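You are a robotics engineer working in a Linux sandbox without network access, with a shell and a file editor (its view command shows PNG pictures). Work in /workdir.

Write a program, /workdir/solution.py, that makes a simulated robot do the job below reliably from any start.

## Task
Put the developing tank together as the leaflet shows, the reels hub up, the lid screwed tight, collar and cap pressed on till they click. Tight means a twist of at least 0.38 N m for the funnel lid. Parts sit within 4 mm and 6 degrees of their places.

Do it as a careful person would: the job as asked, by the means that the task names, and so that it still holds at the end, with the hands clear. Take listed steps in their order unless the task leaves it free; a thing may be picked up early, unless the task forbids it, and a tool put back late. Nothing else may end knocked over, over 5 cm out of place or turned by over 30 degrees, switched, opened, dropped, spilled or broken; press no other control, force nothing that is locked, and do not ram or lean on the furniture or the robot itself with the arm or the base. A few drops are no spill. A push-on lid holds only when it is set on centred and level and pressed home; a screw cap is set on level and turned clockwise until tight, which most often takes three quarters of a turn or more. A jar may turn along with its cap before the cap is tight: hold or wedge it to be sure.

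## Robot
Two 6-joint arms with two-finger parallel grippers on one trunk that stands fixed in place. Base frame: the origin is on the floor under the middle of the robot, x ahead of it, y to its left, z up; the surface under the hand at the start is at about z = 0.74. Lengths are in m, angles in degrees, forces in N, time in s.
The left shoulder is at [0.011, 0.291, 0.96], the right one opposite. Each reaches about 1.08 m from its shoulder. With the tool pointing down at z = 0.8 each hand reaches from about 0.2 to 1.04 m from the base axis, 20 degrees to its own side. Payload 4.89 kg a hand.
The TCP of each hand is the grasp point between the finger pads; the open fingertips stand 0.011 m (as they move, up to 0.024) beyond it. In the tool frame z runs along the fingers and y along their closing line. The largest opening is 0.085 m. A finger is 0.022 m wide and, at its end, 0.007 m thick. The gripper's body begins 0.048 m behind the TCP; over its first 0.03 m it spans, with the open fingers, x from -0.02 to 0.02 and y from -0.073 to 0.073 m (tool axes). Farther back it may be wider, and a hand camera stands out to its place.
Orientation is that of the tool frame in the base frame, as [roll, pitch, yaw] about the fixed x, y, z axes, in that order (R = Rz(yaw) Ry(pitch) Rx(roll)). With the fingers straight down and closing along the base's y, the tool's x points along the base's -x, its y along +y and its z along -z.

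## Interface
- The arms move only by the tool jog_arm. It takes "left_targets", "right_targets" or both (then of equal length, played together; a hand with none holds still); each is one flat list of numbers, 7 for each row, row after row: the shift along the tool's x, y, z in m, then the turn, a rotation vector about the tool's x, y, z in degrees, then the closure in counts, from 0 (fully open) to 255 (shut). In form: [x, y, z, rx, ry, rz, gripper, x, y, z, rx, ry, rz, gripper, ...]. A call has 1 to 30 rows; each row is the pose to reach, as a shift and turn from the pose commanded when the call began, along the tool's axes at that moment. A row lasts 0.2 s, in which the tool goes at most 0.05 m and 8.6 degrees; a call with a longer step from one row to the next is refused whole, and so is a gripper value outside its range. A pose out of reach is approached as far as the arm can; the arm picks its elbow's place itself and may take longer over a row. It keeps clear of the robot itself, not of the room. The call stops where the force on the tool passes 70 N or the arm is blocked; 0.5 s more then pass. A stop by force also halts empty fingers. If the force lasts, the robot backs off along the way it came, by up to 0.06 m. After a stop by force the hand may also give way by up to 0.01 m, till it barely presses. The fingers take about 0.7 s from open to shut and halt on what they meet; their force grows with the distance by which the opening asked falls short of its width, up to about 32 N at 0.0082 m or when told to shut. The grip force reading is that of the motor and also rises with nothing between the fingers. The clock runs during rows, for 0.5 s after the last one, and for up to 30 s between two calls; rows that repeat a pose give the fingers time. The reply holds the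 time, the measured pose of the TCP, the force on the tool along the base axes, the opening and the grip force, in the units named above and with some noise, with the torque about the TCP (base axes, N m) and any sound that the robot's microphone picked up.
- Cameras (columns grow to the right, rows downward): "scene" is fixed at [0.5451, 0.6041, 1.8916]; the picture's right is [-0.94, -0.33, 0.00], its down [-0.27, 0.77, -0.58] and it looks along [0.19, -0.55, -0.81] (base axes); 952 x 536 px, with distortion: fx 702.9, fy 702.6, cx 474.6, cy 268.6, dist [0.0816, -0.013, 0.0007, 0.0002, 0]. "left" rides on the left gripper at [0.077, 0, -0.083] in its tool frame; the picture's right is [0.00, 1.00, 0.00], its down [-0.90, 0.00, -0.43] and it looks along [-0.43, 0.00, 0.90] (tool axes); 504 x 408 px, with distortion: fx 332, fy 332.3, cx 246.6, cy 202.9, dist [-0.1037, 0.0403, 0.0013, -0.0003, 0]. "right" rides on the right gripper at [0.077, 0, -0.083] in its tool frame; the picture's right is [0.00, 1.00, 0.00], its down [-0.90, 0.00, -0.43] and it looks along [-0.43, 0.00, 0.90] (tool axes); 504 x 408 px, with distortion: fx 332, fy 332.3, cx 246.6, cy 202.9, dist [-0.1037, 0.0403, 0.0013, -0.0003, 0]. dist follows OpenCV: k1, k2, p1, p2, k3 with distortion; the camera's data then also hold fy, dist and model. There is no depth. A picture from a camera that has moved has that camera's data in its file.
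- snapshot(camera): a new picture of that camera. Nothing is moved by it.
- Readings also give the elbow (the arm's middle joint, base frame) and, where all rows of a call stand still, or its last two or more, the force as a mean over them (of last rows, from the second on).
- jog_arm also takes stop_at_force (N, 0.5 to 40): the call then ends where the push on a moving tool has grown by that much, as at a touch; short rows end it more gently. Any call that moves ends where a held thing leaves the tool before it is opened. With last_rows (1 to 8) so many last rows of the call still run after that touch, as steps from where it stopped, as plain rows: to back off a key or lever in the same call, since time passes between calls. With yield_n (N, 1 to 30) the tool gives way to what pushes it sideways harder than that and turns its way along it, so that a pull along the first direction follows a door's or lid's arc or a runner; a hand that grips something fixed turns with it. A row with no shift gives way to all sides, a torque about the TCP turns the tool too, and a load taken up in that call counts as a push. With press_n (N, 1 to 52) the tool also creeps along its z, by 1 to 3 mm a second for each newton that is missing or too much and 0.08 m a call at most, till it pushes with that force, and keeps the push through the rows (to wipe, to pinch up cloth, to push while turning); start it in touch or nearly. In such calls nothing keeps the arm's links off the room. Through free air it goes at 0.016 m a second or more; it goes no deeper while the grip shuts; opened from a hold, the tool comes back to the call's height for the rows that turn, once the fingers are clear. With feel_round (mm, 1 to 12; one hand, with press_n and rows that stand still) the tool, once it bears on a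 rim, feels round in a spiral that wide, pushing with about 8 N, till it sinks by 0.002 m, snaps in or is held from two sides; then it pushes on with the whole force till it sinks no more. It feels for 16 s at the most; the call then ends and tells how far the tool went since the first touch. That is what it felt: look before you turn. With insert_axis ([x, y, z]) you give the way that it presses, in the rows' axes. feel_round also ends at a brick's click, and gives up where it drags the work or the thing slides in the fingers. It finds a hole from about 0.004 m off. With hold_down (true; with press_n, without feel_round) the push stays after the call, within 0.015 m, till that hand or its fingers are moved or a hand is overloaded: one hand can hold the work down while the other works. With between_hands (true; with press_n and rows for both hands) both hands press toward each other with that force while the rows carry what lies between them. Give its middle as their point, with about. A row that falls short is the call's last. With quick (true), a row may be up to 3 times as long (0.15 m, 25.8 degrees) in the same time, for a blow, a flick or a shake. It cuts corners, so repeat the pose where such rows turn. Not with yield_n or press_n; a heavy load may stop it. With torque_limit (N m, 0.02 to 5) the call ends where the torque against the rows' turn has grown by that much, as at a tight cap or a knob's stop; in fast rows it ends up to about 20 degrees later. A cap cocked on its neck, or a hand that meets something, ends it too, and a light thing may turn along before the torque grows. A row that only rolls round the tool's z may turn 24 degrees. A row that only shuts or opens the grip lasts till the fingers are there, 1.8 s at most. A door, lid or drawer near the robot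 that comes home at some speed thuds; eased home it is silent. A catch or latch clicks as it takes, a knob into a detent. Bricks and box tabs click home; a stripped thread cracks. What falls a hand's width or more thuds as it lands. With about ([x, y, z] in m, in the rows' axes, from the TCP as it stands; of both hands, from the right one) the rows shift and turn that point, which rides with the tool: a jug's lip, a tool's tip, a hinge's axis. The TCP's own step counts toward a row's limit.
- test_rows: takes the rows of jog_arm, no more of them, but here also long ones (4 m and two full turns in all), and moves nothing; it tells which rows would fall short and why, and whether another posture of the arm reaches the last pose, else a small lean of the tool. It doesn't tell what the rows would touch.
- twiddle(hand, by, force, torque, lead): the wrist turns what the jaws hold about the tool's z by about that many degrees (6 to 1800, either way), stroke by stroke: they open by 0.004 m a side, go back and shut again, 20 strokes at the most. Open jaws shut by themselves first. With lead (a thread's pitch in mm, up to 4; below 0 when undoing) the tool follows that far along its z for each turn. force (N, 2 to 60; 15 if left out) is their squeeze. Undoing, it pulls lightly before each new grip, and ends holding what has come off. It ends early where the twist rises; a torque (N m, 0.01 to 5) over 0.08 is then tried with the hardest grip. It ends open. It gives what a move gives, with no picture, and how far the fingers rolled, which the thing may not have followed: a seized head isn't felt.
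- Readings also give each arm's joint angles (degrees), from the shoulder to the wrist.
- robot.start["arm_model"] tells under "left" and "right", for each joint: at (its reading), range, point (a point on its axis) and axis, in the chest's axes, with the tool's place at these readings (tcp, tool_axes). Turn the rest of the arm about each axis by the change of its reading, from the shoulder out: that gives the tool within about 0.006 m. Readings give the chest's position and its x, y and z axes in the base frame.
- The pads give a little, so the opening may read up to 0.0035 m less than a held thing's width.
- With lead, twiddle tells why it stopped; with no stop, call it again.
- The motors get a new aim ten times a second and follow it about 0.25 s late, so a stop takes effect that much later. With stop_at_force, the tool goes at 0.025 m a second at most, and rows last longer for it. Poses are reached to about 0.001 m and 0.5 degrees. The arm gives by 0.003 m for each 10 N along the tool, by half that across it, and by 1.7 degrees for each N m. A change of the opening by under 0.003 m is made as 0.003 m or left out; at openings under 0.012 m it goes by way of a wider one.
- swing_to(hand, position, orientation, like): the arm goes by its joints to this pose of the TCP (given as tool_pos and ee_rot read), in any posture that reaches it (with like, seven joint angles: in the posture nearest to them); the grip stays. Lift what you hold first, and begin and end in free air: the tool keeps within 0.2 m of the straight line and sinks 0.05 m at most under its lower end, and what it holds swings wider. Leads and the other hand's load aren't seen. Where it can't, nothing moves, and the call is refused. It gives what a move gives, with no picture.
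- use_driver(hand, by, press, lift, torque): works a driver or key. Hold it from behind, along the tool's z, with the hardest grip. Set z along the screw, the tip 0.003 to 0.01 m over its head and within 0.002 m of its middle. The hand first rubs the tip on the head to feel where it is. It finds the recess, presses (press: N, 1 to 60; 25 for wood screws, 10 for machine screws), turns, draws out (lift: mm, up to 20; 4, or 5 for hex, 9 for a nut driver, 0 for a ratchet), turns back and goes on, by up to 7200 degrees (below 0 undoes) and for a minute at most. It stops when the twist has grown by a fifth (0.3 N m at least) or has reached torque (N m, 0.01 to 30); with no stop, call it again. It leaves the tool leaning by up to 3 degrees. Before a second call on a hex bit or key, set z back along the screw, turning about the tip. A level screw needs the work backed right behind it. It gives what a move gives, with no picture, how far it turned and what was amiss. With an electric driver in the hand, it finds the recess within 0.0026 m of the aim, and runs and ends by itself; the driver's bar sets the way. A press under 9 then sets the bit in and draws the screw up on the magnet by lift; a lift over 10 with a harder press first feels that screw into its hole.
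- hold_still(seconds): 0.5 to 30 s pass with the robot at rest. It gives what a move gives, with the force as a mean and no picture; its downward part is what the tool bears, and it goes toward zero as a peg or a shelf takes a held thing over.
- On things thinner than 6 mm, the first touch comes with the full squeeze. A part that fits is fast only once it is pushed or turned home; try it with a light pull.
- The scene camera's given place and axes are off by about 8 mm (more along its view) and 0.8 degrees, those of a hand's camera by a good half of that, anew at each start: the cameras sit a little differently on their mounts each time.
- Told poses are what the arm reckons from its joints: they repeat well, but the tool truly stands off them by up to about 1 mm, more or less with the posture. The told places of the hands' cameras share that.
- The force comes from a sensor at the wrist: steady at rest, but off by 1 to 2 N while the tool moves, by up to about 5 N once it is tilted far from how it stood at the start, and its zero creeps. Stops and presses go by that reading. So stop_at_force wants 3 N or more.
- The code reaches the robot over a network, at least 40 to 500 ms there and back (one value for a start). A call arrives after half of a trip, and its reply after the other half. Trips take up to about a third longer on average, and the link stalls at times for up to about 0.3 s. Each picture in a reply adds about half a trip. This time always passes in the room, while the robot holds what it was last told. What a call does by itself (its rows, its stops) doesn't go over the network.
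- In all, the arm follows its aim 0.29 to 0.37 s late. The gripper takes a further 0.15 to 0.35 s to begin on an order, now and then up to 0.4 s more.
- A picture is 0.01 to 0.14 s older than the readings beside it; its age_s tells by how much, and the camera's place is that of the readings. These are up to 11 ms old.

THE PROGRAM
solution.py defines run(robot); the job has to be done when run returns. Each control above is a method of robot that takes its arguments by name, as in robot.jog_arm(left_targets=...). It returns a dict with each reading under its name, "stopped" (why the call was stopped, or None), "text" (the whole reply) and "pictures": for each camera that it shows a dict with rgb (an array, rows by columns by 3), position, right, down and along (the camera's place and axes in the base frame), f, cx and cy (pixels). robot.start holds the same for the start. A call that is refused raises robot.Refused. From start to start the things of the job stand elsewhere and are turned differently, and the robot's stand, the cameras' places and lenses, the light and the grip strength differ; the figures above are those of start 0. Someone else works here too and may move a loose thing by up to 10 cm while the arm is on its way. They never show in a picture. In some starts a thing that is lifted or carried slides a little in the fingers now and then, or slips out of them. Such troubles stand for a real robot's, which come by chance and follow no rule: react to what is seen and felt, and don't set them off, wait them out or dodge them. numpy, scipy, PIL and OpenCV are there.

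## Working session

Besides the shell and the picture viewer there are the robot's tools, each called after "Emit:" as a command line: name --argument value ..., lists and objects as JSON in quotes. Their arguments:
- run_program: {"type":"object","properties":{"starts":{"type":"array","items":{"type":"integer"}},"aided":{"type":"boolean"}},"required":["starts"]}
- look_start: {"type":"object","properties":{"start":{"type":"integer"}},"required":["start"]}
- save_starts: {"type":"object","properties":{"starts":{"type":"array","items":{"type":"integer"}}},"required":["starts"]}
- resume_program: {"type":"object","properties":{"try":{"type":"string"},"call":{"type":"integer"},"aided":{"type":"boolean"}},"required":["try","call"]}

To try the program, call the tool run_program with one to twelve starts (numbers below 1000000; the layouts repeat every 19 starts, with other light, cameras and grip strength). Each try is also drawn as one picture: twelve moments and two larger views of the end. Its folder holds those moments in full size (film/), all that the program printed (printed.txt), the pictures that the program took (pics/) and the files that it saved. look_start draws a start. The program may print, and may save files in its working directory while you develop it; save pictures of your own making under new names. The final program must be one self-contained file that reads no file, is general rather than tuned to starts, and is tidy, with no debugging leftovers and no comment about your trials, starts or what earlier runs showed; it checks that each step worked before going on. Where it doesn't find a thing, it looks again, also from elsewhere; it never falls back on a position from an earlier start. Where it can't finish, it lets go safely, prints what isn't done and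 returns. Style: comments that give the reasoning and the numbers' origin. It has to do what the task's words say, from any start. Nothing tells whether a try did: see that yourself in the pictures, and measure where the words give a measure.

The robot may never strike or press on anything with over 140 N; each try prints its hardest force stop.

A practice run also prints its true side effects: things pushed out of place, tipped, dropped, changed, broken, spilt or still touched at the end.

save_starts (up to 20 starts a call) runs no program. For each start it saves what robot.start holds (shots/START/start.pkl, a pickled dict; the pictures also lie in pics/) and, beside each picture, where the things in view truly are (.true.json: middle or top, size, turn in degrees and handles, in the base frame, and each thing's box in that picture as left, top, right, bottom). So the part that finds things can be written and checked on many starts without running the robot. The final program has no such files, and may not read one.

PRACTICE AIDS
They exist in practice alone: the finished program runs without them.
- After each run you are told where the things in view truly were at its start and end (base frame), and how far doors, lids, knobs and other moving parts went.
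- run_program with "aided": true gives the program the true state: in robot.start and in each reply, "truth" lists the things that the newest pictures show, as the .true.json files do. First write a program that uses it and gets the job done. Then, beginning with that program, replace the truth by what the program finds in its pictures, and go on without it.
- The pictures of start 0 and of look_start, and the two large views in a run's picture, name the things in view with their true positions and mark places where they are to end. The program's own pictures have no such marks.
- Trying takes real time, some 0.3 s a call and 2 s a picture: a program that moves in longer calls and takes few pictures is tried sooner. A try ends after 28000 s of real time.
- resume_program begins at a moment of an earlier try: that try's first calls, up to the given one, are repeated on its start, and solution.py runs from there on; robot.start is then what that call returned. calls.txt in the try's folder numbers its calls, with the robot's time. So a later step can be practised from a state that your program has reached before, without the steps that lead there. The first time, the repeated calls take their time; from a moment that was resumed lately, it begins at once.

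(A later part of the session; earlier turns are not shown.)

```bash
cd /workdir && cat dev/p4_bench.py
```

```text
# ------------------------------------------------------------- looking, moving, picking up

KINDS = ("lid", "reel", "reel", "collar", "tank", "column", "cap", "rod")    # the plainest to see first
# Poses for the left arm, mirrored for the right: straight down over the table's front, and leaning
# out over its back.  Their yaws differ widely, which is what tells a camera's mount.
SURVEY = [(0.68, 0.42, 1.10, 0, 0), (0.92, 0.40, 1.07, 150, -25), (0.88, 0.10, 1.07, 135, -25),
          (0.68, 0.12, 1.10, 0, 0), (0.80, 0.25, 1.00, -90, 0)]
SECOND_LOOK = [(0.70, 0.50, 0.98, -30, 0), (0.95, 0.48, 0.99, 170, -25), (0.95, 0.22, 0.99, 150, -25),
               (0.90, 0.02, 0.99, 135, -25), (0.72, 0.02, 0.98, 30, 0), (0.72, 0.27, 0.98, 0, 0)]
PARKED = (0.55, 0.55, 1.10, 0, 0)
MIRROR = np.array([1, -1, 1, -1, 1])
LEANS = (0, 10, 20, 30, 40)     # degrees; a hand that leans outwards reaches farther
TOUCH = 4.0     # N; the wrist's reading is off by up to 2 N while it moves


class Bench:
    """What is known of the table, and how the arms move things about on it."""

    def __init__(self, robot):
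        self.robot = robot
        self.arms = [Arm(robot, side) for side in ("left", "right")]
        self.busy = list(self.arms)     # the arms that are not parked
        self.loose = []                 # parts that stand on the table, the tank among them
        self.fitted = []                # parts that are in or on the tank
        self.lifted = None              # the part in a hand, at the place that it was taken from
        self.astray = None              # a part that has left the hand and hasn't been seen since
        self.vouched = None             # a part that was missed from close by, but then found unmoved
        self.knocks = 0                 # how often a move through what was taken for free air was stopped
        self.whim = None                # after repeated setbacks, a random generator that varies the grasps
        self.ground = np.zeros(GRID.shape[:2], int)     # 1 bare, -1 taken by something else, 0 not seen
        # The leaflet, which is as white as the table, leans back behind the parts.  So for each y the
        # arms go out to 1.03 m, and farther only as far as a part has stood.
        self.back = np.full(GRID.shape[1], 1.03)

    @property
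    def tank(self):
        return next((p for p in self.loose if p.kind == "tank"), None)

    def besides(self, part=None):
        """The other parts on the table."""
        return [p for p in self.loose + (self.fitted if self.tank else []) if p is not part]

    def neighbours(self, part):
        """The other parts, less those that would move along with this one."""
        return [p for p in self.besides(part) if part is not self.tank or p in self.loose]

    def room(self, target=None):
        return Room(self, self.neighbours(target), target)

    def marks(self, part):
        """What a part can be seen by: itself, but the tank also by what stands out of it, and only
        by its lid once that is on."""
        on = {p.kind: p for p in self.fitted if part.kind == "tank"}
        return [on["lid"]] if "lid" in on else [part] + [on[kind] for kind in ("collar", "column") if kind in on]

    def grip_for(self, part):
        if part not in self.marks(part):
            return CLOSED_TANK_GRIP
        return LYING_GRIPS[part.kind][0] if part.lies() else GRIPS[part.kind]

    def place(self, part, p, axis=UP):
        """Note a part's new place; what is fitted goes along with the tank."""
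        for other in self.fitted if part.kind == "tank" else ():
            other.p = other.p + p - part.p
        part.p, part.axis = np.array(p), axis

    def place_by_mark(self, part, mark, seen):
        self.place(part, part.p + seen.p - mark.p, seen.axis)

    # -- moving

    def park(self, arm):
        if arm in self.busy:
            self.move(arm, np.array(PARKED) * (1 if arm.side == "left" else MIRROR))
            self.busy.remove(arm)

    def travel(self, arm, goal):
        """Bring an arm to a pose; only one arm is over the table at a time."""
        for other in self.arms:
            if other is not arm:
                self.park(other)
        self.busy = [arm]
        self.move(arm, goal)

    def move(self, arm, goal):
        path = self.room().route(arm, goal)
        if path is None:
            raise Setback("no free way for the arm")
        if not arm.follow(path or [goal]):
            self.knocks += 1
            raise (Setback if self.knocks < 3 else GiveUp)("the arm was stopped: " + arm.stopped)
        arm.rest = arm.force[2], arm.torque[2]

    # -- looking

    def look(self, arm):
        view = View(arm.picture(), arm)
        keep_view(view, arm)
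        if arm.load:
            self.watch_load(arm, view)
            view.free = view.uncovered([arm.held()])
        return view

    def fit_load(self, arm, view, slide=0.0, pivot=0):
        """The load's sighting, from a start that much lower and so many degrees round the fingertips.
        Between flat pads it can sink, and turn about their closing line, along which they give a
        little; the rod shows too little of itself to tell a slight turn."""
        across = arm.R[:, 1]
        tips, R = arm.p + 0.015 * arm.R[:, 2], turn(np.radians(pivot) * across)
        trial = arm.held().moved(tips - R @ tips - slide * UP, R)
        return sight(trial, view, self.loose, 0.001, [UP, across], [across] if pivot or trial.kind != "rod" else [])

    def watch_load(self, arm, view):
        """Follow the load if it has slid in the fingers; one that was lifted by its end may swing far.
        The fit is compared with one made while the part still stood on the table, so that the
        model's own errors drop out."""
        starts, least = [(slide, 0) for slide in np.arange(-0.006, 0.021, 0.002)], 0.5
        if arm.hold.along:
            starts, least = [(slide, pivot) for slide in (0, 0.004) for pivot in range(-35, 36, 5)], 0.3
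        fits = [self.fit_load(arm, view, *start) for start in starts]
        seen = fits[np.argmax([fit.quality() - 5 * abs(slide) - 0.1 * bool(pivot) for fit, (slide, pivot) in zip(fits, starts)])]
        now = arm.own(seen.part)
        note('load', now.kind, arm.opening, (now.p + arm.bias[0] - arm.load.p) * 1e3, 'tilt', np.degrees(now.axis + arm.bias[1] - arm.load.axis)[0].round(1), round(seen.shown, 2), round(seen.quality(), 2), 'was', truth_error(arm.held()))
        if seen.quality() > 0.5 and seen.shown > least:
            arm.load = Part(now.kind, now.p + arm.bias[0], unit(now.axis + arm.bias[1]))
        note('   now', truth_error(arm.held()))

    def note_ground(self, view):
        """Keep what a view shows of the table between the parts.  A place is taken if something
        shows both at its foot and at the clutter's height."""
        shown = view.uncovered(self.besides())
        foot, top = (view.project(grid_at(z)) for z in (TABLE, CLUTTER_TOP - 0.006))
        self.ground[sample(view.bare * shown, foot) > 0.9] = 1
        self.ground[np.minimum(sample(view.taken * shown, foot), sample(view.taken * shown, top)) > 0.9] = -1
        self.note_parts()

    def note_parts(self):
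        """The table is bare under a part, and in the narrow fringe round it that no view shows."""
        for x, y, radius, _ in columns_of(self.loose):
            self.ground[np.linalg.norm(GRID - (x, y), axis=2) < radius + np.where(self.ground < 0, 0.004, 0.02)] = 1
            self.back = np.maximum(self.back, (x + radius) * (np.abs(GRID[0, :, 1] - y) < radius + 0.06))

    def tour(self, poses):
        views = []
        for arm in self.arms:
            for q in poses:
                self.travel(arm, np.array(q) * (1 if arm.side == "left" else MIRROR))
                views.append(self.look(arm))
        return views

    def look_round(self, arm, place):
        """Views of a place from three sides.  A load is put down first, well away from there."""
        if arm.load:
            self.ground[(np.linalg.norm(GRID - place[:2], axis=2) < 0.18) & (self.ground > 0)] = 0
            self.put_away(arm)
        arm.closure, views = 0, []
        for roll in np.copysign(120, arm.links(arm.plan)[2]) * np.array([1, 0, -1]):
            self.travel(arm, Room.within_reach(arm, pose((*place[:2], 1.04), arm.yaw_at(place, roll))))
            views.append(self.look(arm))
        return views

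    def survey(self):
        """Find all parts, and calibrate both hand cameras on them."""
        views, mounts, found = [], [arm.mount for arm in self.arms], []
        for poses in (SURVEY, SECOND_LOOK):
            if len(found) < 3:
                views, found = views + self.tour(poses), []
                for kind in KINDS[:5]:
                    hit = find(kind, views, [part for part, _ in found], slack=0.008)
                    found += [hit[:2]] if hit else []
        if len(found) < 3:
            raise GiveUp("the parts can't be found on the table")
        calibrate(found, mounts)
        for view in views:
            view.free = view.unmasked()
        self.loose, missing = [part for part, _ in found], list(KINDS)
        for part in self.loose:
            missing.remove(part.kind)
        for kind in missing:
            self.loose.append(self.search(kind, views, self.loose, [lambda: self.tour(SECOND_LOOK)]))
        calibrate([(p, confirm(p, views, self.besides(p), 0.003)[0]) for p in self.loose], mounts)
        for view in views:
            self.note_ground(view)

    def search(self, kind, views, others, tours, foot=TABLE, fallen=False):
        """Find a part, standing or toppled, in these views.  Failing that, they are replaced by
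        those of one tour after the other."""
        for tour in [None, *tours]:
            if tour:
                views[:] = tour()
            hits = [find(kind, views, others, foot=foot)]
            if SHAPES[kind].lying and (fallen or not hits[0]):
                hits.append(find(kind, views, others, lying=True))
            if any(hits):
                return max(filter(None, hits), key=lambda hit: hit[2])[0]
        raise GiveUp("the " + kind + " can't be found")

    def refind(self, arm, part):
        """Look for a part that has left its place: from high over it, round about, then everywhere."""
        mark = self.marks(part)[0]
        self.travel(arm, Room.within_reach(arm, pose((*part.p[:2], 1.06), arm.plan[3], np.clip(arm.plan[4], -25, 25))))
        views = [self.look(arm)]
        tours = [lambda: self.look_round(arm, part.p), lambda: self.tour(SURVEY), lambda: self.tour(SECOND_LOOK)]
        seen = self.search(mark.kind, views, self.neighbours(part), tours, TABLE if mark is part else mark.p[2], fallen=True)
        note('refound', part.kind, (seen.p - mark.p) * 1e3, seen.axis, truth_error(seen))
        self.place_by_mark(part, mark, seen)
        for view in views:
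            self.note_ground(view)

    def sight_best(self, part, view, within):
        """The mark that a part shows best by, and its sighting."""
        return max(((mark, sight(mark, view, self.besides(mark), within)) for mark in self.marks(part)),
                   key=lambda pair: (pair[1].plain(), pair[1].shown * pair[1].quality()))

    def check_cap(self, cap, view):
        """A cap that has fallen may lie upside down.  Its inner rim then shows at about 0.6; on its
        plain top nothing passes 0.3."""
        upturned = Part("cap", cap.p + cap.shape.height * UP, -UP)
        trial = sight(upturned, view, self.besides(cap), 0.004).part
        if clarity(trial, view, self.besides(cap), cap.shape.rings, 0.0007) > 0.42:
            self.place(cap, trial.p, -UP)
            raise Setback("the cap lies upside down")

    def spot(self, arm, part):
        """Look at a part from close by, correct its place and return the view.  One that is over
        3 mm off may still be on the move, so it takes a second look.  One that doesn't show is looked
        for; if that finds it unmoved, it only shows badly from here, and next time that is let pass."""
        vouched, self.vouched = self.vouched is part, None
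        for _ in range(3):
            view = self.look(arm)
            if part.kind == "cap" and part.upright():
                self.check_cap(part, view)
            mark, seen = self.sight_best(part, view, 0.007)
            note('spot', mark.kind, (seen.part.p - mark.p) * 1e3, round(seen.shown, 2), round(seen.quality(), 2), truth_error(seen.part))
            if not seen.plain():
                break
            moved = np.linalg.norm(seen.part.p - mark.p)
            self.place_by_mark(part, mark, seen.part)
            if moved < 0.003:
                self.note_ground(view)
                return view
        if vouched:
            return view
        before = part.p
        self.refind(arm, part)
        self.vouched = part if np.linalg.norm(part.p - before) < 0.002 else None
        raise Setback("the " + part.kind + " wasn't seen where it had been")

    # -- handling

    def grasp(self, arm, part, grip, yaw, pitch):
        """Grip a loose part, and measure how it sits in the fingers."""
        arm.closure = counts(grip.opening)
        self.travel(arm, grip.hover(part, yaw, pitch))
        self.spot(arm, part)
        path = [grip.hover(part, yaw, pitch), grip.pose(part, yaw, pitch)]
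        if not arm.follow(path, stop_at_force=TOUCH + 1) and np.linalg.norm(arm.p - path[1][:3]) > 0.003:
            arm.follow(path[:1])
            raise Setback("the fingers met something on the way to the " + part.kind)
        arm.grip(0)
        if abs(arm.opening - grip.width) > 0.003:
            arm.grip(grip.opening)
            arm.follow(path[:1])
            raise Setback("the " + part.kind + " wasn't gripped well")
        # The fingers centre the part along their closing line.
        across = arm.R[:, 1]
        off = across @ (arm.p - part.p - grip.along * part.axis) - grip.aside
        self.place(part, part.p + off * across * [1, 1, 0], part.axis)
        view = self.look(arm)
        mark, seen = self.sight_best(part, view, 0.004)
        note('gripped', part.kind, arm.opening, (seen.part.p - mark.p) * 1e3, round(seen.shown, 2), round(seen.quality(), 2), truth_error(seen.part))
        if seen.quality() > 0.45:
            self.place_by_mark(part, mark, seen.part)
        self.loose.remove(part)
        self.lifted, arm.load, arm.hold = part, arm.own(part), grip
        fit = self.fit_load(arm, view)
        own = arm.own(fit.part if fit.quality() > 0.45 else part)
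        arm.bias = arm.load.p - own.p, arm.load.axis - own.axis

    def pick(self, arm, part, grip, yaw, pitch):
        """Grip a part and lift it.  One that has come to rest against another is first drawn 6 mm
        clear of it: on its way up it would catch under a fin, a flange or the lid."""
        self.grasp(arm, part, grip, yaw, pitch)
        own, others = columns_of([part]), self.room().columns
        if len(others) and part.lowest() < TABLE + 0.01:
            apart = own[:, None, :2] - others[:, :2]
            gaps = np.linalg.norm(apart, axis=2) - own[:, 2:3] - others[:, 2]
            away = max(0.006 - gaps.min(), 0) * unit(apart.reshape(-1, 2)[gaps.argmin()])
            if away.any():
                arm.follow([Room.within_reach(arm, arm.plan + [*away, 0.004, 0, 0])], stop_at_force=2 * TOUCH)
        arm.rise(0.02)

    @staticmethod
    def carrying(load, foot, yaw, axis=UP):
        """The pose that holds a load with its foot at this place and its axis this way."""
        pitch = upright_pitch(load.axis) - upright_pitch(axis @ tool_axes(yaw, 0))
        return pose(foot - tool_axes(yaw, pitch) @ load.p, yaw, (pitch + 180) % 360 - 180)

    def lower(self, arm, touches, deepest, enough):
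        """Lower the load till it is at the deepest height or meets something; True if it is then
        low enough.  A stop takes 0.25 s, so round the heights where it may touch it goes at 10 mm/s."""
        start = z = arm.plan[2] - hanging(arm.load, arm.plan) - TABLE
        path = []
        while z > deepest:
            slow = [touch + 0.006 for touch in touches if touch - 0.004 < z]
            z = max(deepest, z - 0.002 if any(z <= begin + 1e-6 for begin in slow) else max([z - 0.04] + slow))
            path.append(arm.plan + [0, 0, z - start, 0, 0])
        arm.follow(path, stop_at_force=TOUCH)
        note('lowered', arm.load.kind, round(arm.held().lowest() - TABLE, 4), enough, arm.force)
        if arm.held().lowest() > TABLE + enough:
            self.look(arm)      # it may have slid in the fingers, and so be lower than thought
        return arm.held().lowest() <= TABLE + enough

    def unload(self, arm, height=TABLE, axis=UP):
        """Take the load off the arm's books, as resting under the hand with its foot at this height."""
        part, self.lifted = self.lifted, None
        self.place(part, np.r_[arm.held().p[:2], height], axis)
        arm.load = None
        return part

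    def lose(self, arm):
        """Write off a load that has slipped out, and free whatever the fingers have shut on instead."""
        self.astray = self.unload(arm)
        if arm.opening > 0.004:
            arm.grip(arm.opening + 0.012)

    def set_down(self, arm, there, yaws):
        """Put the load on the table as planned, at the best of these (cost, yaw, pitch) that takes
        little turning."""
        yaw = min(yaws, key=lambda way: way[0] + abs(way[1] - arm.plan[3]) / 600)[1]
        over = there.p + 0.025 * UP
        self.travel(arm, self.carrying(arm.load, over, yaw, there.axis))
        self.look(arm)
        self.move(arm, self.carrying(arm.load, over, yaw, there.axis))
        if not self.lower(arm, [0], -0.004, 0.005):
            self.ground[np.linalg.norm(GRID - there.p[:2], axis=2) < 0.02] = -1
            arm.rise(0.02)
            raise Setback("something is in the way on the table")
        self.loose.append(self.unload(arm, there.p[2], there.axis))
        arm.grip(arm.hold.opening)
        arm.back_off(self.grip_for(self.loose[-1]).depth(there))

    def berth(self, arm, part, grip, own_axis, pitch, worth, suits):
        """The best free place where an arm can put a part down at this pitch (own_axis is the
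        part's axis in the tool's frame): the part as it would be there, and the ways to get it so.
        worth rates places, and suits(part, room) must hold.  None if there is no such place."""
        others, shape = self.neighbours(part), part.shape
        axes = [tool_axes(yaw, pitch) @ own_axis for yaw in range(0, 360, 45)]
        if abs(axes[0][2]) > 0.9:
            axes, radius = [np.sign(axes[0][2]) * UP], shape.girth
        else:
            radius = max(shape.height / 2, shape.radius) + 0.01
        there = Part(part.kind, np.zeros(3), axes[0])
        lift = -there.lowest()
        if there.lies() != part.lies():
            grip = LYING_GRIPS[part.kind][0] if there.lies() else GRIPS[part.kind]
        places, gaps = Room(self, others).spots(radius)
        rating = worth(places) + 3 * np.minimum(gaps, 0.04)
        rating[np.linalg.norm(places - arm.base[:2], axis=1) > 0.9 + 0.004 * abs(pitch)] = -np.inf
        for tried in range(70):
            if not np.isfinite(rating).any():
                break
            place = places[rating.argmax()]
            # The longer the search takes, the more widely it spreads.
            rating[np.linalg.norm(places - place, axis=1) < 0.001 + 0.0008 * tried] = -np.inf
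            for axis in axes:
                there = Part(part.kind, [*(place - axis[:2] * shape.height / 2), TABLE + lift], axis)
                room = Room(self, others, there)
                ways = room.grasps(arm, there, grip, [pitch]) if suits(there, room) else []
                ways = [way for way in ways if axis @ tool_axes(*way[1:]) @ own_axis > 0.9]
                if ways:
                    return there, ways
        return None

    def shift(self, part, grip, leans, worth, suits, as_it_lies=False):
        """Put a part at a better place, with the first of these leans of the hand that reaches both;
        False if none does.  On the way a toppled part is turned up, and an upturned one onto its edge."""
        room = self.room(part)
        for lean in leans:
            options = {}
            for arm in self.arms:
                for cost, yaw, pitch in room.grasps(arm, part, grip, {lean, -lean}):
                    own_axis = part.axis @ tool_axes(yaw, pitch)
                    options.setdefault((arm, round(upright_pitch(own_axis))), (cost, yaw, pitch, own_axis))
            for (arm, upright), (_, yaw, pitch, own_axis) in sorted(options.items(), key=lambda option: option[1][0]):
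                down = pitch if as_it_lies else upright if part.axis[2] > -0.9 else pitch - np.copysign(90, pitch)
                berth = abs(down) < 85 and self.berth(arm, part, grip, own_axis, down, worth, suits)
                if berth:
                    note('relay', part.kind, arm.side, yaw, pitch, down, berth[0].p, berth[0].axis)
                    self.pick(arm, part, grip, yaw, pitch)
                    self.set_down(arm, *berth)
                    return True
        return False

    def relay(self, part, worth, suits):
        """Bring a part a step nearer to standing at a place that suits.  For a quarter turn the hand
        leans by about 45 degrees first one way, then the other; a part that doesn't lie right for that
        is laid anew.  False if no hand gets at it."""
        def can_stand(there, room):
            return any(abs(upright_pitch(there.axis @ tool_axes(yaw, pitch))) < 60 for arm in self.arms
                       for _, yaw, pitch in room.grasps(arm, there, self.grip_for(there), [45, -45]))

        if part.upright():
            return self.shift(part, self.grip_for(part), LEANS, worth, suits)
        grips, then = (LYING_GRIPS[part.kind], can_stand) if part.lies() else ([GRIPS[part.kind]], lambda *_: True)
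        return (self.shift(part, grips[0], (45, 30), worth, suits if part.lies() else can_stand)
                or any(self.shift(part, grip, LEANS, worth, then, as_it_lies=True) for grip in grips))

    def put_away(self, arm):
        """Put the load down at a free place nearby: upright, or else as it is."""
        for pitch in (upright_pitch(arm.load.axis), arm.plan[4]):
            berth = abs(pitch) < 85 and self.berth(arm, self.lifted, arm.hold, arm.load.axis, pitch,
                                                   lambda places: -np.linalg.norm(places - arm.p[:2], axis=1), lambda *_: True)
            if berth:
                return self.set_down(arm, *berth)
        raise GiveUp("there is no room to put the " + arm.load.kind + " down")
```

```bash
cd /workdir && cat dev/p5_job.py dev/dbg.py dev/sab2.py dev/sab.py; cat lg.sh
```

```text
# ---------------------------------------------------------------------------------- the job

class Step:
    """One step of the leaflet.  All heights are those of the part's foot over the table: seat is
    where it ends, release where the fingers let go, and touches where it may first meet something.
    opening frees the part without touching the tank.  rings are the edges that show it in its seat."""

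    def __init__(self, kind, seat, release, touches, opening, rings):
        self.kind, self.seat, self.release, self.touches, self.opening = kind, seat, release, touches, opening
        self.rings, self.grip = rings, GRIPS[kind]
        self.hover = 0.012 + (0.176 if kind in ("rod", "cap") else 0.146)    # over the lid's neck or the rim


# The gripper's links would meet the tank's rim before the first reel is down, and the fingers
# don't fit into the lid's neck with the rod: these two slide the rest of the way, guided.
STEPS = [Step("column", 0.004, 0.004, [0.012, 0.004], 0.04, [(0.0085, 0.134, "deep", 1)]),
         Step("reel", 0.008, 0.060, [0.146, 0.138], 0.043, [(0.0455, 0.0415, "deep", -1)]),
         Step("reel", 0.062, 0.062, [0.146, 0.138, 0.062], 0.043, SHAPES["reel"].rings),
         Step("collar", 0.116, 0.118, [0.138, 0.118], 0.046, [(0.0187, 0.0135, "yellow", 1), (0.0133, 0.0135, "yellow", -1)]),
         Step("lid", 0.132, 0.135, [0.146, 0.135], 0.07, [(0.0563, 0.0145, "red", 1), (0.0203, 0.044, "dark", 1)]),
         Step("rod", 0.105, 0.127, [0.176, 0.15, 0.14], 0.03, [(0.0096, 0.065, "deep", -1)]),
         Step("cap", 0.164, 0.1655, [0.176, 0.1655], 0.075, [(0.028, 0.0135, "red", -1)])]
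TIGHT = 0.5     # N m: a third over the 0.38 asked, and under the 0.7 at which the fingers slip
HOLD_DOWN = 50  # N: so pressed, the tank holds on the table up to about 0.65 N m
GIVE = 0.0005   # m by which the arm and the fingers give for each N along the tool
WOUND = 160     # degrees of the wrist's last joint, from which its whole range is left for screwing


class Job(Bench):

    def serves(self, arm, step, place):
        """Whether an arm reaches over a tank at this place with the step's part upright."""
        height = TABLE + step.hover + step.grip.tip + tip_length(step.grip.width)
        return arm.links(pose((*place[:2], height), 0))[1] <= 0.988

    def workable(self, tank, *_):
        """Whether every step could be done with the tank standing so, with 8 mm to spare."""
        return any(self.serves(arm, STEPS[0], tank.p + [0.008, 0, 0]) for arm in self.arms)

    def near(self, part):
        """A rating of places for a part: close to where it is and, for the tank, round which parts are
        held high, away from the table's edge."""
        hazard = self.room(part).hazard(SHAPES["column"]) * (part is self.tank)
        return lambda places: -np.linalg.norm(places - part.p[:2], axis=1) - hazard[cell(places)] / 2

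    def make_room(self, part):
        """Take the grasp of a hemmed-in part that the fewest others stand in the way of, and move one
        of these aside; the tank only if need be."""
        def blocks(other, arm, grip, yaw, pitch):
            room = Room(self, [other, *self.fitted] if other is self.tank else [other], part)
            return min(room.gap(arm, q(part, yaw, pitch), grip.opening) for q in (grip.pose, grip.hover)) < needed

        options, grips = [], LYING_GRIPS[part.kind] if part.lies() else [self.grip_for(part)]
        for arm in self.arms:
            for grip in grips:
                for cost, yaw, pitch in Room(self, [], part).grasps(arm, part, grip, {*LEANS, *-np.array(LEANS)}):
                    way, needed = (arm, grip, yaw, pitch), 0.004
                    blockers = [other for other in self.loose if other is not part and blocks(other, *way)]
                    options += [(cost + len(blockers) + (self.tank in blockers) / 2, other, way) for other in blockers]
        tried, needed = [], 0.012
        for _, other, way in sorted(options, key=lambda option: option[0]):
            if tried.count(other) < 2:
                tried.append(other)
                if self.relay(other, self.near(other), lambda there, _: not blocks(there, *way) and (other is not self.tank or self.workable(there))):
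                    return
        raise GiveUp("the " + part.kind + " is out of reach")

    def fetch(self, step):
        """Get the step's part upright into a hand that reaches the tank, and return that arm."""
        for arm in self.arms:
            if arm.load:
                if arm.load.kind == step.kind and abs(upright_pitch(arm.load.axis)) < 5 and self.serves(arm, step, self.tank.p):
                    return arm
                self.put_away(arm)

        def serving():
            return [arm for arm in self.arms if self.serves(arm, step, self.tank.p)]

        def ways(part, room):
            """The lid is best taken as it will be set on, so that the wrist needn't turn on the way."""
            return [(cost - 0.2 * (arm in self.busy) + (step.kind == "lid") * abs(yaw - arm.yaw_at(self.tank.p, WOUND)) / 600,
                     yaw, arm, part) for arm in serving() for cost, yaw, _ in room.grasps(arm, part, step.grip, [0])]

        def worth(places):
            reach = np.min([np.linalg.norm(places - arm.base[:2], axis=1) for arm in serving()], axis=0)
            return -0.3 * np.linalg.norm(places - part.p[:2], axis=1) - 10 * np.maximum(reach - 0.87, 0)

        for _ in range(6):
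            if not serving():
                if not self.relay(self.tank, self.near(self.tank), self.workable):
                    self.make_room(self.tank)
                continue
            parts = [p for p in self.loose if p.kind == step.kind]
            direct = [way for part in parts if part.upright() for way in ways(part, self.room(part))]
            if direct:
                _, yaw, arm, part = min(direct, key=lambda way: way[0])
                self.pick(arm, part, step.grip, yaw, 0)
                return arm
            part = min(parts, key=lambda p: np.linalg.norm(p.p - self.tank.p))
            if not self.relay(part, worth, ways):
                self.make_room(part)
        raise Setback("no hand reaches both the " + step.kind + " and the tank")

    def aim_at_tank(self, arm, step):
        """Look past the load at the tank, and return the pose that holds it over its place.  The
        tank shows best some 95 mm to one side and a little towards the camera; there the load is
        kept clear of its rim, and if possible over bare table."""
        hazard, looks = self.room().hazard(arm.load.shape), []
        distance = max(0.094, arm.load.shape.radius + 0.056)
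        for roll in range(WOUND, -100 if step.kind == "lid" else -WOUND, -15):
            yaw = arm.yaw_at(self.tank.p, roll)
            for side in (1, -1):
                foot = self.tank.p + UP * (step.hover + 0.03) - distance * tool_axes(yaw, 0) @ [0.43, side * 0.9, 0]
                q = self.carrying(arm.load, foot, yaw)
                rows = max(abs(yaw - arm.plan[3]) / 7.5, np.linalg.norm((q - arm.plan)[:2]) / 0.04)
                cost = rows * hazard[cell(np.linspace(arm.plan[:2], foot[:2], 30))].mean() + 3 * hazard[cell(foot[:2])]
                looks.append((cost + 200 * max(arm.links(q)[1] - 0.992, 0) + (step.kind == "lid" and roll < 130), q))
        look = min(looks, key=lambda look: look[0])[1]
        self.travel(arm, Room.within_reach(arm, look))
        view = self.spot(arm, self.tank)
        centre = self.tank.p
        if step.kind in ("reel", "collar"):
            column = self.fitted[0]
            seen = sight(column, view, self.besides(column), outline=False)
            note('column top', (seen.part.p - column.p) * 1e3, (seen.part.p - self.tank.p) * 1e3, round(seen.shown, 2), round(seen.quality(), 2))
            if seen.shown > 0.5 and seen.quality() > 0.6:
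                column.p = seen.part.p
            centre = column.p
        return self.carrying(arm.load, np.r_[centre[:2], TABLE + step.hover], look[3])

    def insert(self, arm, step):
        """Bring the load to its place; the fingers stay on it."""
        over = self.aim_at_tank(arm, step)
        if not arm.reaches(over) or abs(over[4]) > 5:
            raise Setback("the " + step.kind + " has to be gripped anew")
        arm.follow([Room.within_reach(arm, q) for q in between(arm.plan, over + [0, 0, 0.015, 0, 0])] + [over])
        arm.heard = ""
        slides = step.release > step.seat + 0.005
        if not self.lower(arm, step.touches, step.release - (0 if slides else 0.004), step.release + (0.006 if step.kind == "column" else 0.003)):
            arm.follow([over + [0, 0, 0.005, 0, 0]])
            raise Setback("the " + step.kind + " caught on the way in")

    def ease(self, arm):
        """Draw the hand up till it no longer presses."""
        for _ in range(4):
            if arm.force[2] - arm.rest[0] > 3:
                arm.follow([arm.pose + [0, 0, GIVE * (arm.force[2] - arm.rest[0] - 1), 0, 0]])
                arm.plan = arm.pose

    def press_home(self, arm, part, step):
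        """Press a part on with the fingertips till it clicks; they straddle the column's top."""
        top = TABLE + step.release + part.shape.height
        for force in (35, 50):
            if "snap" not in arm.heard:
                arm.follow([pose((*part.p[:2], top + 0.004 + tip_length(0.03)), arm.plan[3])])
                arm.grip(0.03)
                arm.jog([arm.aim] * 8, press_n=force)
                note('pressed', part.kind, round(arm.p[2] - tip_length(0.03) - top, 4), arm.heard)
                self.ease(arm)
                arm.grip(0.036)
        if "snap" not in arm.heard:
            raise Setback("the " + part.kind + " didn't click")

    def screw(self, arm, lid):
        """Turn the lid clockwise about its own axis.  The hand presses the tank onto the table, so
        that it can't turn along: lightly while the thread takes, then hard."""
        held = arm.own(Part("lid", np.r_[lid.p[:2], arm.p[2] - 0.04]))

        def turn_by(angle, pace, force, **limit):
            if arm.force[2] - arm.rest[0] < 0.8 * force:
                arm.jog([arm.aim] * 6, press_n=force)
            foot, angle = held.moved(*arm.aim).p, min(angle, arm.links(arm.pose)[2] + 168)
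            path = [self.carrying(held, foot, arm.pose[3] - a) for a in np.linspace(0, angle, int(angle / pace) + 2)[1:]]
            arm.jog([(q[:3], tool_axes(q[3], q[4])) for q in path], press_n=force, **limit)
            self.place(self.tank, np.r_[held.moved(arm.p, arm.R).p[:2], TABLE])
            return arm.torque[2] - arm.rest[1]

        twist, wary, turned = turn_by(45, 7.5, 12), 0, 45
        while turned < 900:     # the thread is some 250 degrees long, and may begin a turn later
            if arm.links(arm.pose)[2] < -160:
                self.regrip(arm, held)
            yaw = arm.pose[3]
            if wary or twist > 0.25:
                # Past the seat the twist grows by 0.027 N m a degree.  A stop by torque comes late
                # and turns the hand back, so the rest goes in steps, with a reading after each.
                twist = turn_by(np.clip((TIGHT + 0.04 - twist) / 0.027, 2, 6), 2, HOLD_DOWN)
                wary = max(wary - 1, 0)
                if twist >= TIGHT:
                    note('tight', twist, turned)
                    return
            else:
                twist = turn_by(170, 6, HOLD_DOWN, torque_limit=0.12)
                wary = 4 if arm.stopped else 0      # so many steps tell the seat from a rough spot
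            turned += max(yaw - arm.pose[3], 6)
        raise GiveUp("the lid didn't come tight")

    def regrip(self, arm, held):
        """Let go of the lid, wind the wrist back and take it again."""
        self.ease(arm)
        foot = held.moved(arm.p, arm.R).p + 0.001 * UP
        arm.grip(0.06)
        arm.follow([self.carrying(held, foot, yaw) for yaw in np.linspace(arm.pose[3], arm.yaw_at(self.tank.p, WOUND), 45)])
        arm.grip(0)

    def fasten(self, arm, step):
        """Let go of the part in its seat, screwed or pressed on if it is one of those."""
        if arm.load:
            self.astray = self.unload(arm, TABLE + step.seat)
        try:
            if step.kind == "lid":
                self.screw(arm, self.astray)
        finally:
            self.ease(arm)
            arm.grip(step.opening)
        if step.kind in ("collar", "cap"):
            self.press_home(arm, self.astray, step)

    def over_tank(self, arm, step):
        """Draw the hand out, and yield views of the tank from up to three sides."""
        height = TABLE + max(0.205, step.seat + SHAPES[step.kind].height + 0.06)
        arm.rise(max(height - arm.plan[2], 0.02))
        roll = arm.links(arm.plan)[2]
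        for more in (0, 90, 180):
            q = pose((*self.tank.p[:2], arm.plan[2]), arm.yaw_at(self.tank.p, roll - np.copysign(more, roll)))
            if more or np.linalg.norm((q - arm.plan)[:2]) > 0.015:
                arm.follow([Room.within_reach(arm, q) for q in between(arm.plan, q)])
            yield self.look(arm)

    def seated(self, step, view):
        """Whether the view shows the stray part in its seat, to about 3 mm.  Its rings then show at
        0.4 or more, and by chance at up to 0.2."""
        part = self.astray
        mark = self.marks(self.tank)[0] if part.kind != "lid" else Part("lid", self.tank.p + step.seat * UP)
        others = [p for p in self.besides(mark) if p is not part]
        seen = sight(mark, view, others + [part] * (part.kind != "lid"), 0.007, np.eye(3) if part.kind == "lid" else LEVEL)
        note('inspect', part.kind, 'tank', (seen.part.p - mark.p) * 1e3, round(seen.shown, 2), round(seen.quality(), 2))
        note_truth()
        if seen.plain() and abs(seen.part.p[2] - mark.p[2]) < 0.006:
            self.place(self.tank, self.tank.p + (seen.part.p - mark.p) * [1, 1, 0])
        self.place(part, self.tank.p + step.seat * UP)
        shows = max(clarity(part.moved(z * UP, np.eye(3)), view, self.besides(), step.rings, 0.002) for z in (-0.002, 0.001, 0.004))
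        note('   clarity', part.kind, round(shows, 2))
        if shows > 0.3:
            part.p = sight(part, view, self.besides(), 0.002, rings=step.rings, outline=False).part.p
        note('   offset', (part.p - self.tank.p) * 1e3)
        return shows > 0.3

    def recover(self, step):
        """Find the part that has got away.  If that is the step's part and it has fallen into its
        seat, return the arm that is ready to go on with it."""
        arm = self.busy[0]
        if arm.dropped():
            self.lose(arm)
        part = self.astray
        if not part:
            return None
        if part.kind == step.kind and np.linalg.norm((arm.p - self.tank.p)[:2]) < 0.08 + part.shape.radius:
            views = []
            for view in self.over_tank(arm, step):
                views.append(view)
                if self.seated(step, view):
                    return self.resume(arm, step)
        arm.rise(0.02)
        arm.grip(FULL_OPEN)
        self.loose.append(part)
        self.astray = None
        self.refind(arm, part)
        return None

    def resume(self, arm, step):
        arm.grip(step.opening)
        if step.kind == "lid":
            lid, self.astray = self.astray, None
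            lid.p[2] = TABLE + step.release
            self.loose.append(lid)
            self.grasp(arm, lid, step.grip, arm.yaw_at(self.tank.p, WOUND), 0)
        return arm

    def do(self, step):
        for attempt in range(16):
            self.whim = np.random.default_rng(attempt) if attempt > 1 else None
            try:
                arm = self.recover(step)
                if not arm:
                    arm = self.fetch(step)
                    self.insert(arm, step)
                self.fasten(arm, step)
                if not any(self.seated(step, view) for view in self.over_tank(arm, step)):
                    raise Setback("the " + step.kind + " isn't seen in its place")
                self.fitted.append(self.astray)
                self.astray = None
                return
            except Setback as trouble:
                print("Trying again:", trouble)
                note('SETBACK', trouble)
        raise GiveUp("the " + step.kind + " could not be fitted")

    def leave(self):
        """Put down what a hand still holds, if need be just where it is, and draw both arms back."""
        for arm in self.arms:
            for attempt in range(4):
                try:
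                    if arm.dropped():
                        self.lose(arm)
                    if arm.load and attempt < 2 and self.knocks < 3:
                        self.put_away(arm)
                    elif arm.load:
                        self.lower(arm, [0], -0.004, 1.0)
                        self.unload(arm)
                        arm.grip(arm.hold.opening)
                        arm.back_off(0.05)
                    self.park(arm)
                except (GiveUp, Setback, self.robot.Refused) as trouble:
                    print("While drawing back:", trouble)


def run(robot):
    job = Job(robot)
    try:
        job.survey()
        for step in STEPS:
            note('STEP', step.kind)
            job.do(step)
        print("The tank is put together.")
    except (GiveUp, Setback, robot.Refused) as trouble:
        print("Stopped, because " + str(trouble) + ". Not fitted:", ", ".join(step.kind for step in STEPS[len(job.fitted):]))
    job.leave()
    finish_debug(job)

import pickle
np.set_printoptions(precision=2, suppress=True, linewidth=200)
LOG = open('log.txt', 'a', buffering=1)
KEPT, TRUTH, CALLS, SEEN = [], [], [0], {}
def note(*a): print(*a, file=LOG)
def log(a, o):
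    note('    #%d' % CALLS[0], a.side[0], '%.4f %.4f %.4f %.1f %.1f' % tuple(a.pose), 'F', a.force, 'T', a.torque, 'op', a.opening, o or '', short(a.stopped or ''), a.heard)
class Spy:
    def __init__(s, robot): s.r = robot; s.start = robot.start; s.Refused = robot.Refused
    def __getattr__(s, name):
        def call(**k):
            r = getattr(s.r, name)(**k); CALLS[0] += 1
            if name == 'snapshot':
                s.pic = r['pictures'][k['camera']]; TRUTH[:] = r.get('truth') or []
                for t in TRUTH:
                    n = t['name'].split()[-1]; c = np.array(t['centre']); old = SEEN.setdefault(n, [])
                    if old and min(np.linalg.norm(c - o) for o in old) > .004 and (t['foot_top_z'][0] < .7425 or t['tilt'] > 5) and (n != 'reel' or len(old) > 1): note('  MOVED', n, c.tolist(), 'tilt', t['tilt'], 'from', min(old, key=lambda o: np.linalg.norm(c - o)).tolist())
                    old.append(c)
            return r
        return call
def keep_view(view, arm):
    KEPT.append(dict(side=arm.side, pic=arm.robot.pic, p=arm.p, R=arm.R, opening=arm.opening, truth=list(TRUTH), mount=arm.mount.copy(), call=CALLS[0],
                     at=arm.camera_at, axes=arm.camera_axes, load=arm.load and (arm.load.kind, arm.load.p, arm.load.axis)))
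    note('    view', len(KEPT) - 1, '#%d' % CALLS[0])
def truth_error(part):
    c = part.p + part.axis * (part.shape.height + .002) / 2
    t = [t for t in TRUTH if t['name'].split()[-1] == part.kind]
    if not t: return ''
    t = min(t, key=lambda t: np.linalg.norm(t['centre'] - c))
    return 'ERR %s tilt %s' % ((c - t['centre']) * 1e3, t['tilt'])
def note_truth():
    T = [t for t in TRUTH if t['name'].split()[-1] == 'tank']
    if T: note('  truth', [(t['name'].split()[-1], list(((np.array(t['centre']) - T[0]['centre'])[:2] * 1e3).round().astype(int).tolist()), t['foot_top_z'][0], t['tilt']) for t in TRUTH if np.linalg.norm((np.array(t['centre']) - T[0]['centre'])[:2]) < .04])
def finish_debug(job):
    pickle.dump(KEPT, open('views.pkl', 'wb')); np.save('ground.npy', job.ground)
def short(t): return t.replace('stopped in ', '').replace('the force on the tool changed by as much as was asked', 'touch').split('; the commanded')[0][:150]


# ---- development only: after the survey, stands the collar on its edge and turns the cap over, then forgets that
_survey = Job.survey
def _survey2(self):
    _survey(self)
    spot, self.spot = self.spot, lambda arm, part: self.look(arm)
    mode = int(self.robot.start['pictures']['scene']['f'] * 1e4) % 2
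    for kind, n in (('collar', 1), ('cap', 1 + mode)):
        part = next(p for p in self.loose if p.kind == kind)
        self.place(part, part.p + part.shape.height * UP, -UP)
        for _ in range(n):
            try: note('SAB', kind, self.relay(part, self.near(part), lambda *_: True))
            except Setback as e:
                note('SAB setback', e); arm = self.busy[0]
                if arm.dropped(): self.loose.append(self.unload(arm))
                break
        self.place(part, np.r_[part.p[:2], TABLE])
    self.spot = spot
    global STEPS
    if SHORT:
        for step in STEPS[3], STEPS[6]:
            for attempt in range(12):
                try:
                    self.recover(STEPS[0]); arm = self.fetch(step); self.look(arm); note('SAB fetched', truth_error(arm.held())); self.put_away(arm); break
                except Setback as e: note('SETBACK', e); print(e)
        STEPS = []
SHORT = True
Job.survey = _survey2


# ---- development only: lets go of the load at a random row of each step's first carry
MODE = 'any'
_plain = Spy.__getattr__
_S = dict(rng=None, n=None, step=None, job=None, phase='')
def _sab(s, name):
    call = _plain(s, name)
    if name != 'jog_arm' or not _S['job']: return call
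    def jog(**k):
        job = _S['job']; key = [x for x in k if x.endswith('_targets')][0]; arm = job.arms[key[0] == 'r']
        live = arm.load and _S['n'] is not None and (MODE == 'any' or _S['phase'] == 'tank') and 'press_n' not in k
        rows = np.array(k[key]).reshape(-1, 7)
        if not live: return call(**k)
        if _S['n'] >= len(rows):
            _S['n'] -= len(rows); return call(**k)
        n, _S['n'] = _S['n'], None
        rows = rows[:n + 3].copy(); rows[n:, 6] = counts(min(arm.hold.width + (0.012 if arm.hold.width < .05 else .02), FULL_OPEN))
        k[key] = [float(v) for r in rows for v in (*r[:6], int(r[6]))]
        r0 = call(**k); s.hold_still(seconds=0.5)
        near = job.tank is not None and np.linalg.norm((np.array(r0[arm.side + '_tool_pos']) - job.tank.p)[:2]) < .1 and 'stop_at_force' in k
        r = call(**{key: [0, 0, -0.02 * near, 0, 0, 0, int(rows[-1, 6]), 0, 0, -0.03 * near, 0, 0, 0, int(rows[-1, 6])]})
        r = call(**{key: [0, 0, 0, 0, 0, 0, 255]})
        s.hold_still(seconds=1.5)
        for cam in ('scene', arm.side):
            s.snapshot(camera=cam)
            T = [t for t in TRUTH if t['name'].split()[-1] == arm.load.kind]
            if T: break
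        note('SAB', arm.load.kind, 'row', n, 'of', len(rows), 'hand', r0[arm.side + '_tool_pos'], 'tank', job.tank and job.tank.p, '->', [(t['centre'], t['foot_top_z'], t['tilt']) for t in T])
        r = dict(r); r['stopped'] = 'sabotage'; r[arm.side + '_opening'] = 0.0
        return r
    return jog
Spy.__getattr__ = _sab
_do, _aim = Job.do, Job.aim_at_tank
def _do2(self, step):
    if _S['rng'] is None: _S['rng'] = np.random.default_rng(int(abs(self.robot.start['pictures']['scene']['f']) * 1e4))
    _S.update(job=self, phase='', n=int(_S['rng'].integers(0, 26 if MODE == 'any' else 9)))
    _do(self, step)
def _aim2(self, arm, step):
    q = _aim(self, arm, step); _S['phase'] = 'tank'; return q
Job.do, Job.aim_at_tank = _do2, _aim2
#!/bin/bash
# lg.sh run [from-pattern] [n] [all]
f=runs/$1/log.txt; grep -v "^    view " $f | awk -v p="${2:-STEP}" '$0~p{f=1} f' | { if [ -z "$4" ]; then grep -v -E "^    #.*op [0-9.]+ (\{'stop_at_force': 5.0\})? *(snap)? *$"; else cat; fi; } | sed -e "s/{'stop_at_force': \([0-9.]*\)}/saf\1/" -e 's/  */ /g' | cut -c1-200 | head -${3:-200}
```

Emit:
run_program --starts '[52,53]' --aided true

```text
start 52: the program ran to its end; ended at 370 s after 186 calls; force stops 0; side effects: none; picture: runs/030_start52/film.png
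truly, at the start (base frame, m): developing tank middle [0.882, -0.048, 0.813], turned -179.0 degrees; centre column middle [0.837, 0.066, 0.807], turned -76.0 degrees; film reel middle [0.918, 0.327, 0.767], turned 115.0 degrees; film reel middle [0.733, -0.041, 0.767], turned 93.0 degrees; stirring rod middle [0.893, -0.353, 0.773], turned -39.0 degrees; reel collar middle [0.948, 0.188, 0.746], turned -141.0 degrees; funnel lid middle [0.914, -0.239, 0.762], turned 97.0 degrees; tank cap middle [0.685, -0.156, 0.748], turned -20.0 degrees; rod holder middle [0.77, -0.39, 0.755], turned -90.0 degrees
truly, at the end (base frame, m): developing tank middle [0.746, 0.166, 0.813], turned -162.0 degrees; funnel lid middle [0.746, 0.166, 0.894], turned -144.0 degrees; tank cap middle [0.746, 0.166, 0.912], turned -34.0 degrees; rod holder middle [0.77, -0.39, 0.755], turned -90.0 degrees
The tank is put together.

start 53: the program ran to its end; ended at 134 s after 54 calls; force stops 0; side effects: none; picture: runs/030_start53/film.png
truly, at the start (base frame, m): developing tank middle [0.76, 0.169, 0.813], turned -148.0 degrees; centre column middle [0.696, 0.447, 0.807], turned 49.0 degrees; film reel middle [1.088, 0.304, 0.767], turned -55.0 degrees; film reel middle [0.936, 0.178, 0.767], turned -119.0 degrees; stirring rod middle [0.847, -0.241, 0.773], turned -12.0 degrees; reel collar middle [0.956, 0.337, 0.746], turned -105.0 degrees; funnel lid middle [0.794, -0.043, 0.762], turned -116.0 degrees; tank cap middle [0.666, -0.099, 0.748], turned 104.0 degrees; rod holder middle [0.77, -0.24, 0.755], turned -90.0 degrees
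truly, at the end (base frame, m): developing tank middle [0.76, 0.169, 0.813], turned -148.0 degrees; centre column middle [0.761, 0.171, 0.811], turned 49.0 degrees; film reel middle [1.171, 0.312, 0.767], turned -55.0 degrees; stirring rod middle [0.847, -0.241, 0.773], turned -12.0 degrees; reel collar middle [0.956, 0.337, 0.746], turned -105.0 degrees; funnel lid middle [0.794, -0.043, 0.762], turned -116.0 degrees; tank cap middle [0.666, -0.099, 0.748], turned 104.0 degrees
Trying again: the reel wasn't seen where it had been
Stopped, because the reel is out of reach. Not fitted: reel, collar, lid, rod, cap
```

```bash
cd /workdir && ./lg.sh 030_start53 STEP 60; ls runs/030_start53
```

```text
STEP column
spot column [-0.36 0.67 0. ] 1.0 0.92 ERR [ 0.25 -0.15 -0.5 ] tilt 0
gripped column 0.0244 [-0.34 0.13 0. ] 0.74 0.67 ERR [-0.09 -0.07 -0.5 ] tilt 0
load column 0.0244 [-0.06 -0. 0.05] tilt 0.0 0.74 0.8 was ERR [-1.06 -0.06 -1.1 ] tilt 0
 now ERR [-1.04 -0.06 -1.15] tilt 0
spot tank [-0.22 1.15 0. ] 1.0 0.88 ERR [-0.7 0.74 -0.35] tilt 0
 #33 l 0.7599 0.1701 0.8766 0.8 0.1 F [-0.5 -0.3 1. ] T [ 0.02 -0.1 0.03] op 0.0244 saf4.0 row 13 (left hand): touch 
lowered column 0.0038 0.01 [-0.5 -0.3 1. ]
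inspect column tank [ 0.25 -0.71 0. ] 0.78 0.76
 truth [('tank', [0, 0], 0.74, 0), ('column', [0, 1], 0.744, 0)]
 clarity column 1.0
 offset [-0.15 1.4 4. ]
STEP reel
spot reel [-0.12 0.79 0. ] 1.0 0.89 ERR [-0.12 0.57 0.5 ] tilt 0
gripped reel 0.0325 [0.19 0.46 0. ] 0.61 0.84 ERR [-0.01 0.95 0.5 ] tilt 0
load reel 0.0325 [-0.22 -0. 0.18] tilt 0.2 0.61 0.86 was ERR [-0.01 0.46 0.3 ] tilt 0
 now ERR [0.06 0.38 0.12] tilt 0
spot tank [0.84 0.29 0. ] 0.76 0.96 ERR [ 0.39 0.32 -0.35] tilt 0
column top [0.45 0.22 0. ] [0.3 1.63 4. ] 1.0 1.0
 #46 l 0.7608 0.1704 0.8679 -44.5 -0.6 F [-0.6 -0.3 -0.5] T [ 0.04 -0.07 0.01] op 0.0325 saf4.0 
lowered reel 0.06 0.063 [-0.6 -0.3 -0.5]
inspect reel tank [-0.35 0.33 0. ] 0.78 0.91
 truth [('tank', [0, 0], 0.74, 0), ('column', [1, 2], 0.744, 0), ('reel', [1, 2], 0.748, 0)]
 clarity reel 0.7
 offset [0.99 1.08 8. ]
STEP reel
relay reel left -15 30 30 [0.91 0.24 0.74] [0. 0. 1.]
 MOVED reel [1.135, 0.308, 0.767] tilt 0 from [1.088, 0.304, 0.767]
spot reel [1.8 6.24 0. ] 1.0 0.21 ERR [-44.83 1.12 0.5 ] tilt 0
 MOVED reel [1.171, 0.312, 0.767] tilt 0 from [1.135, 0.308, 0.767]
refound reel [82.02 8.96 0. ] [0. 0. 1.] ERR [-0.6 -0.15 0.5 ] tilt 0
SETBACK the reel wasn't seen where it had been
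calls.txt
film
film.png
ground.npy
log.txt
pics
printed.txt
solution.py
views.pkl
```

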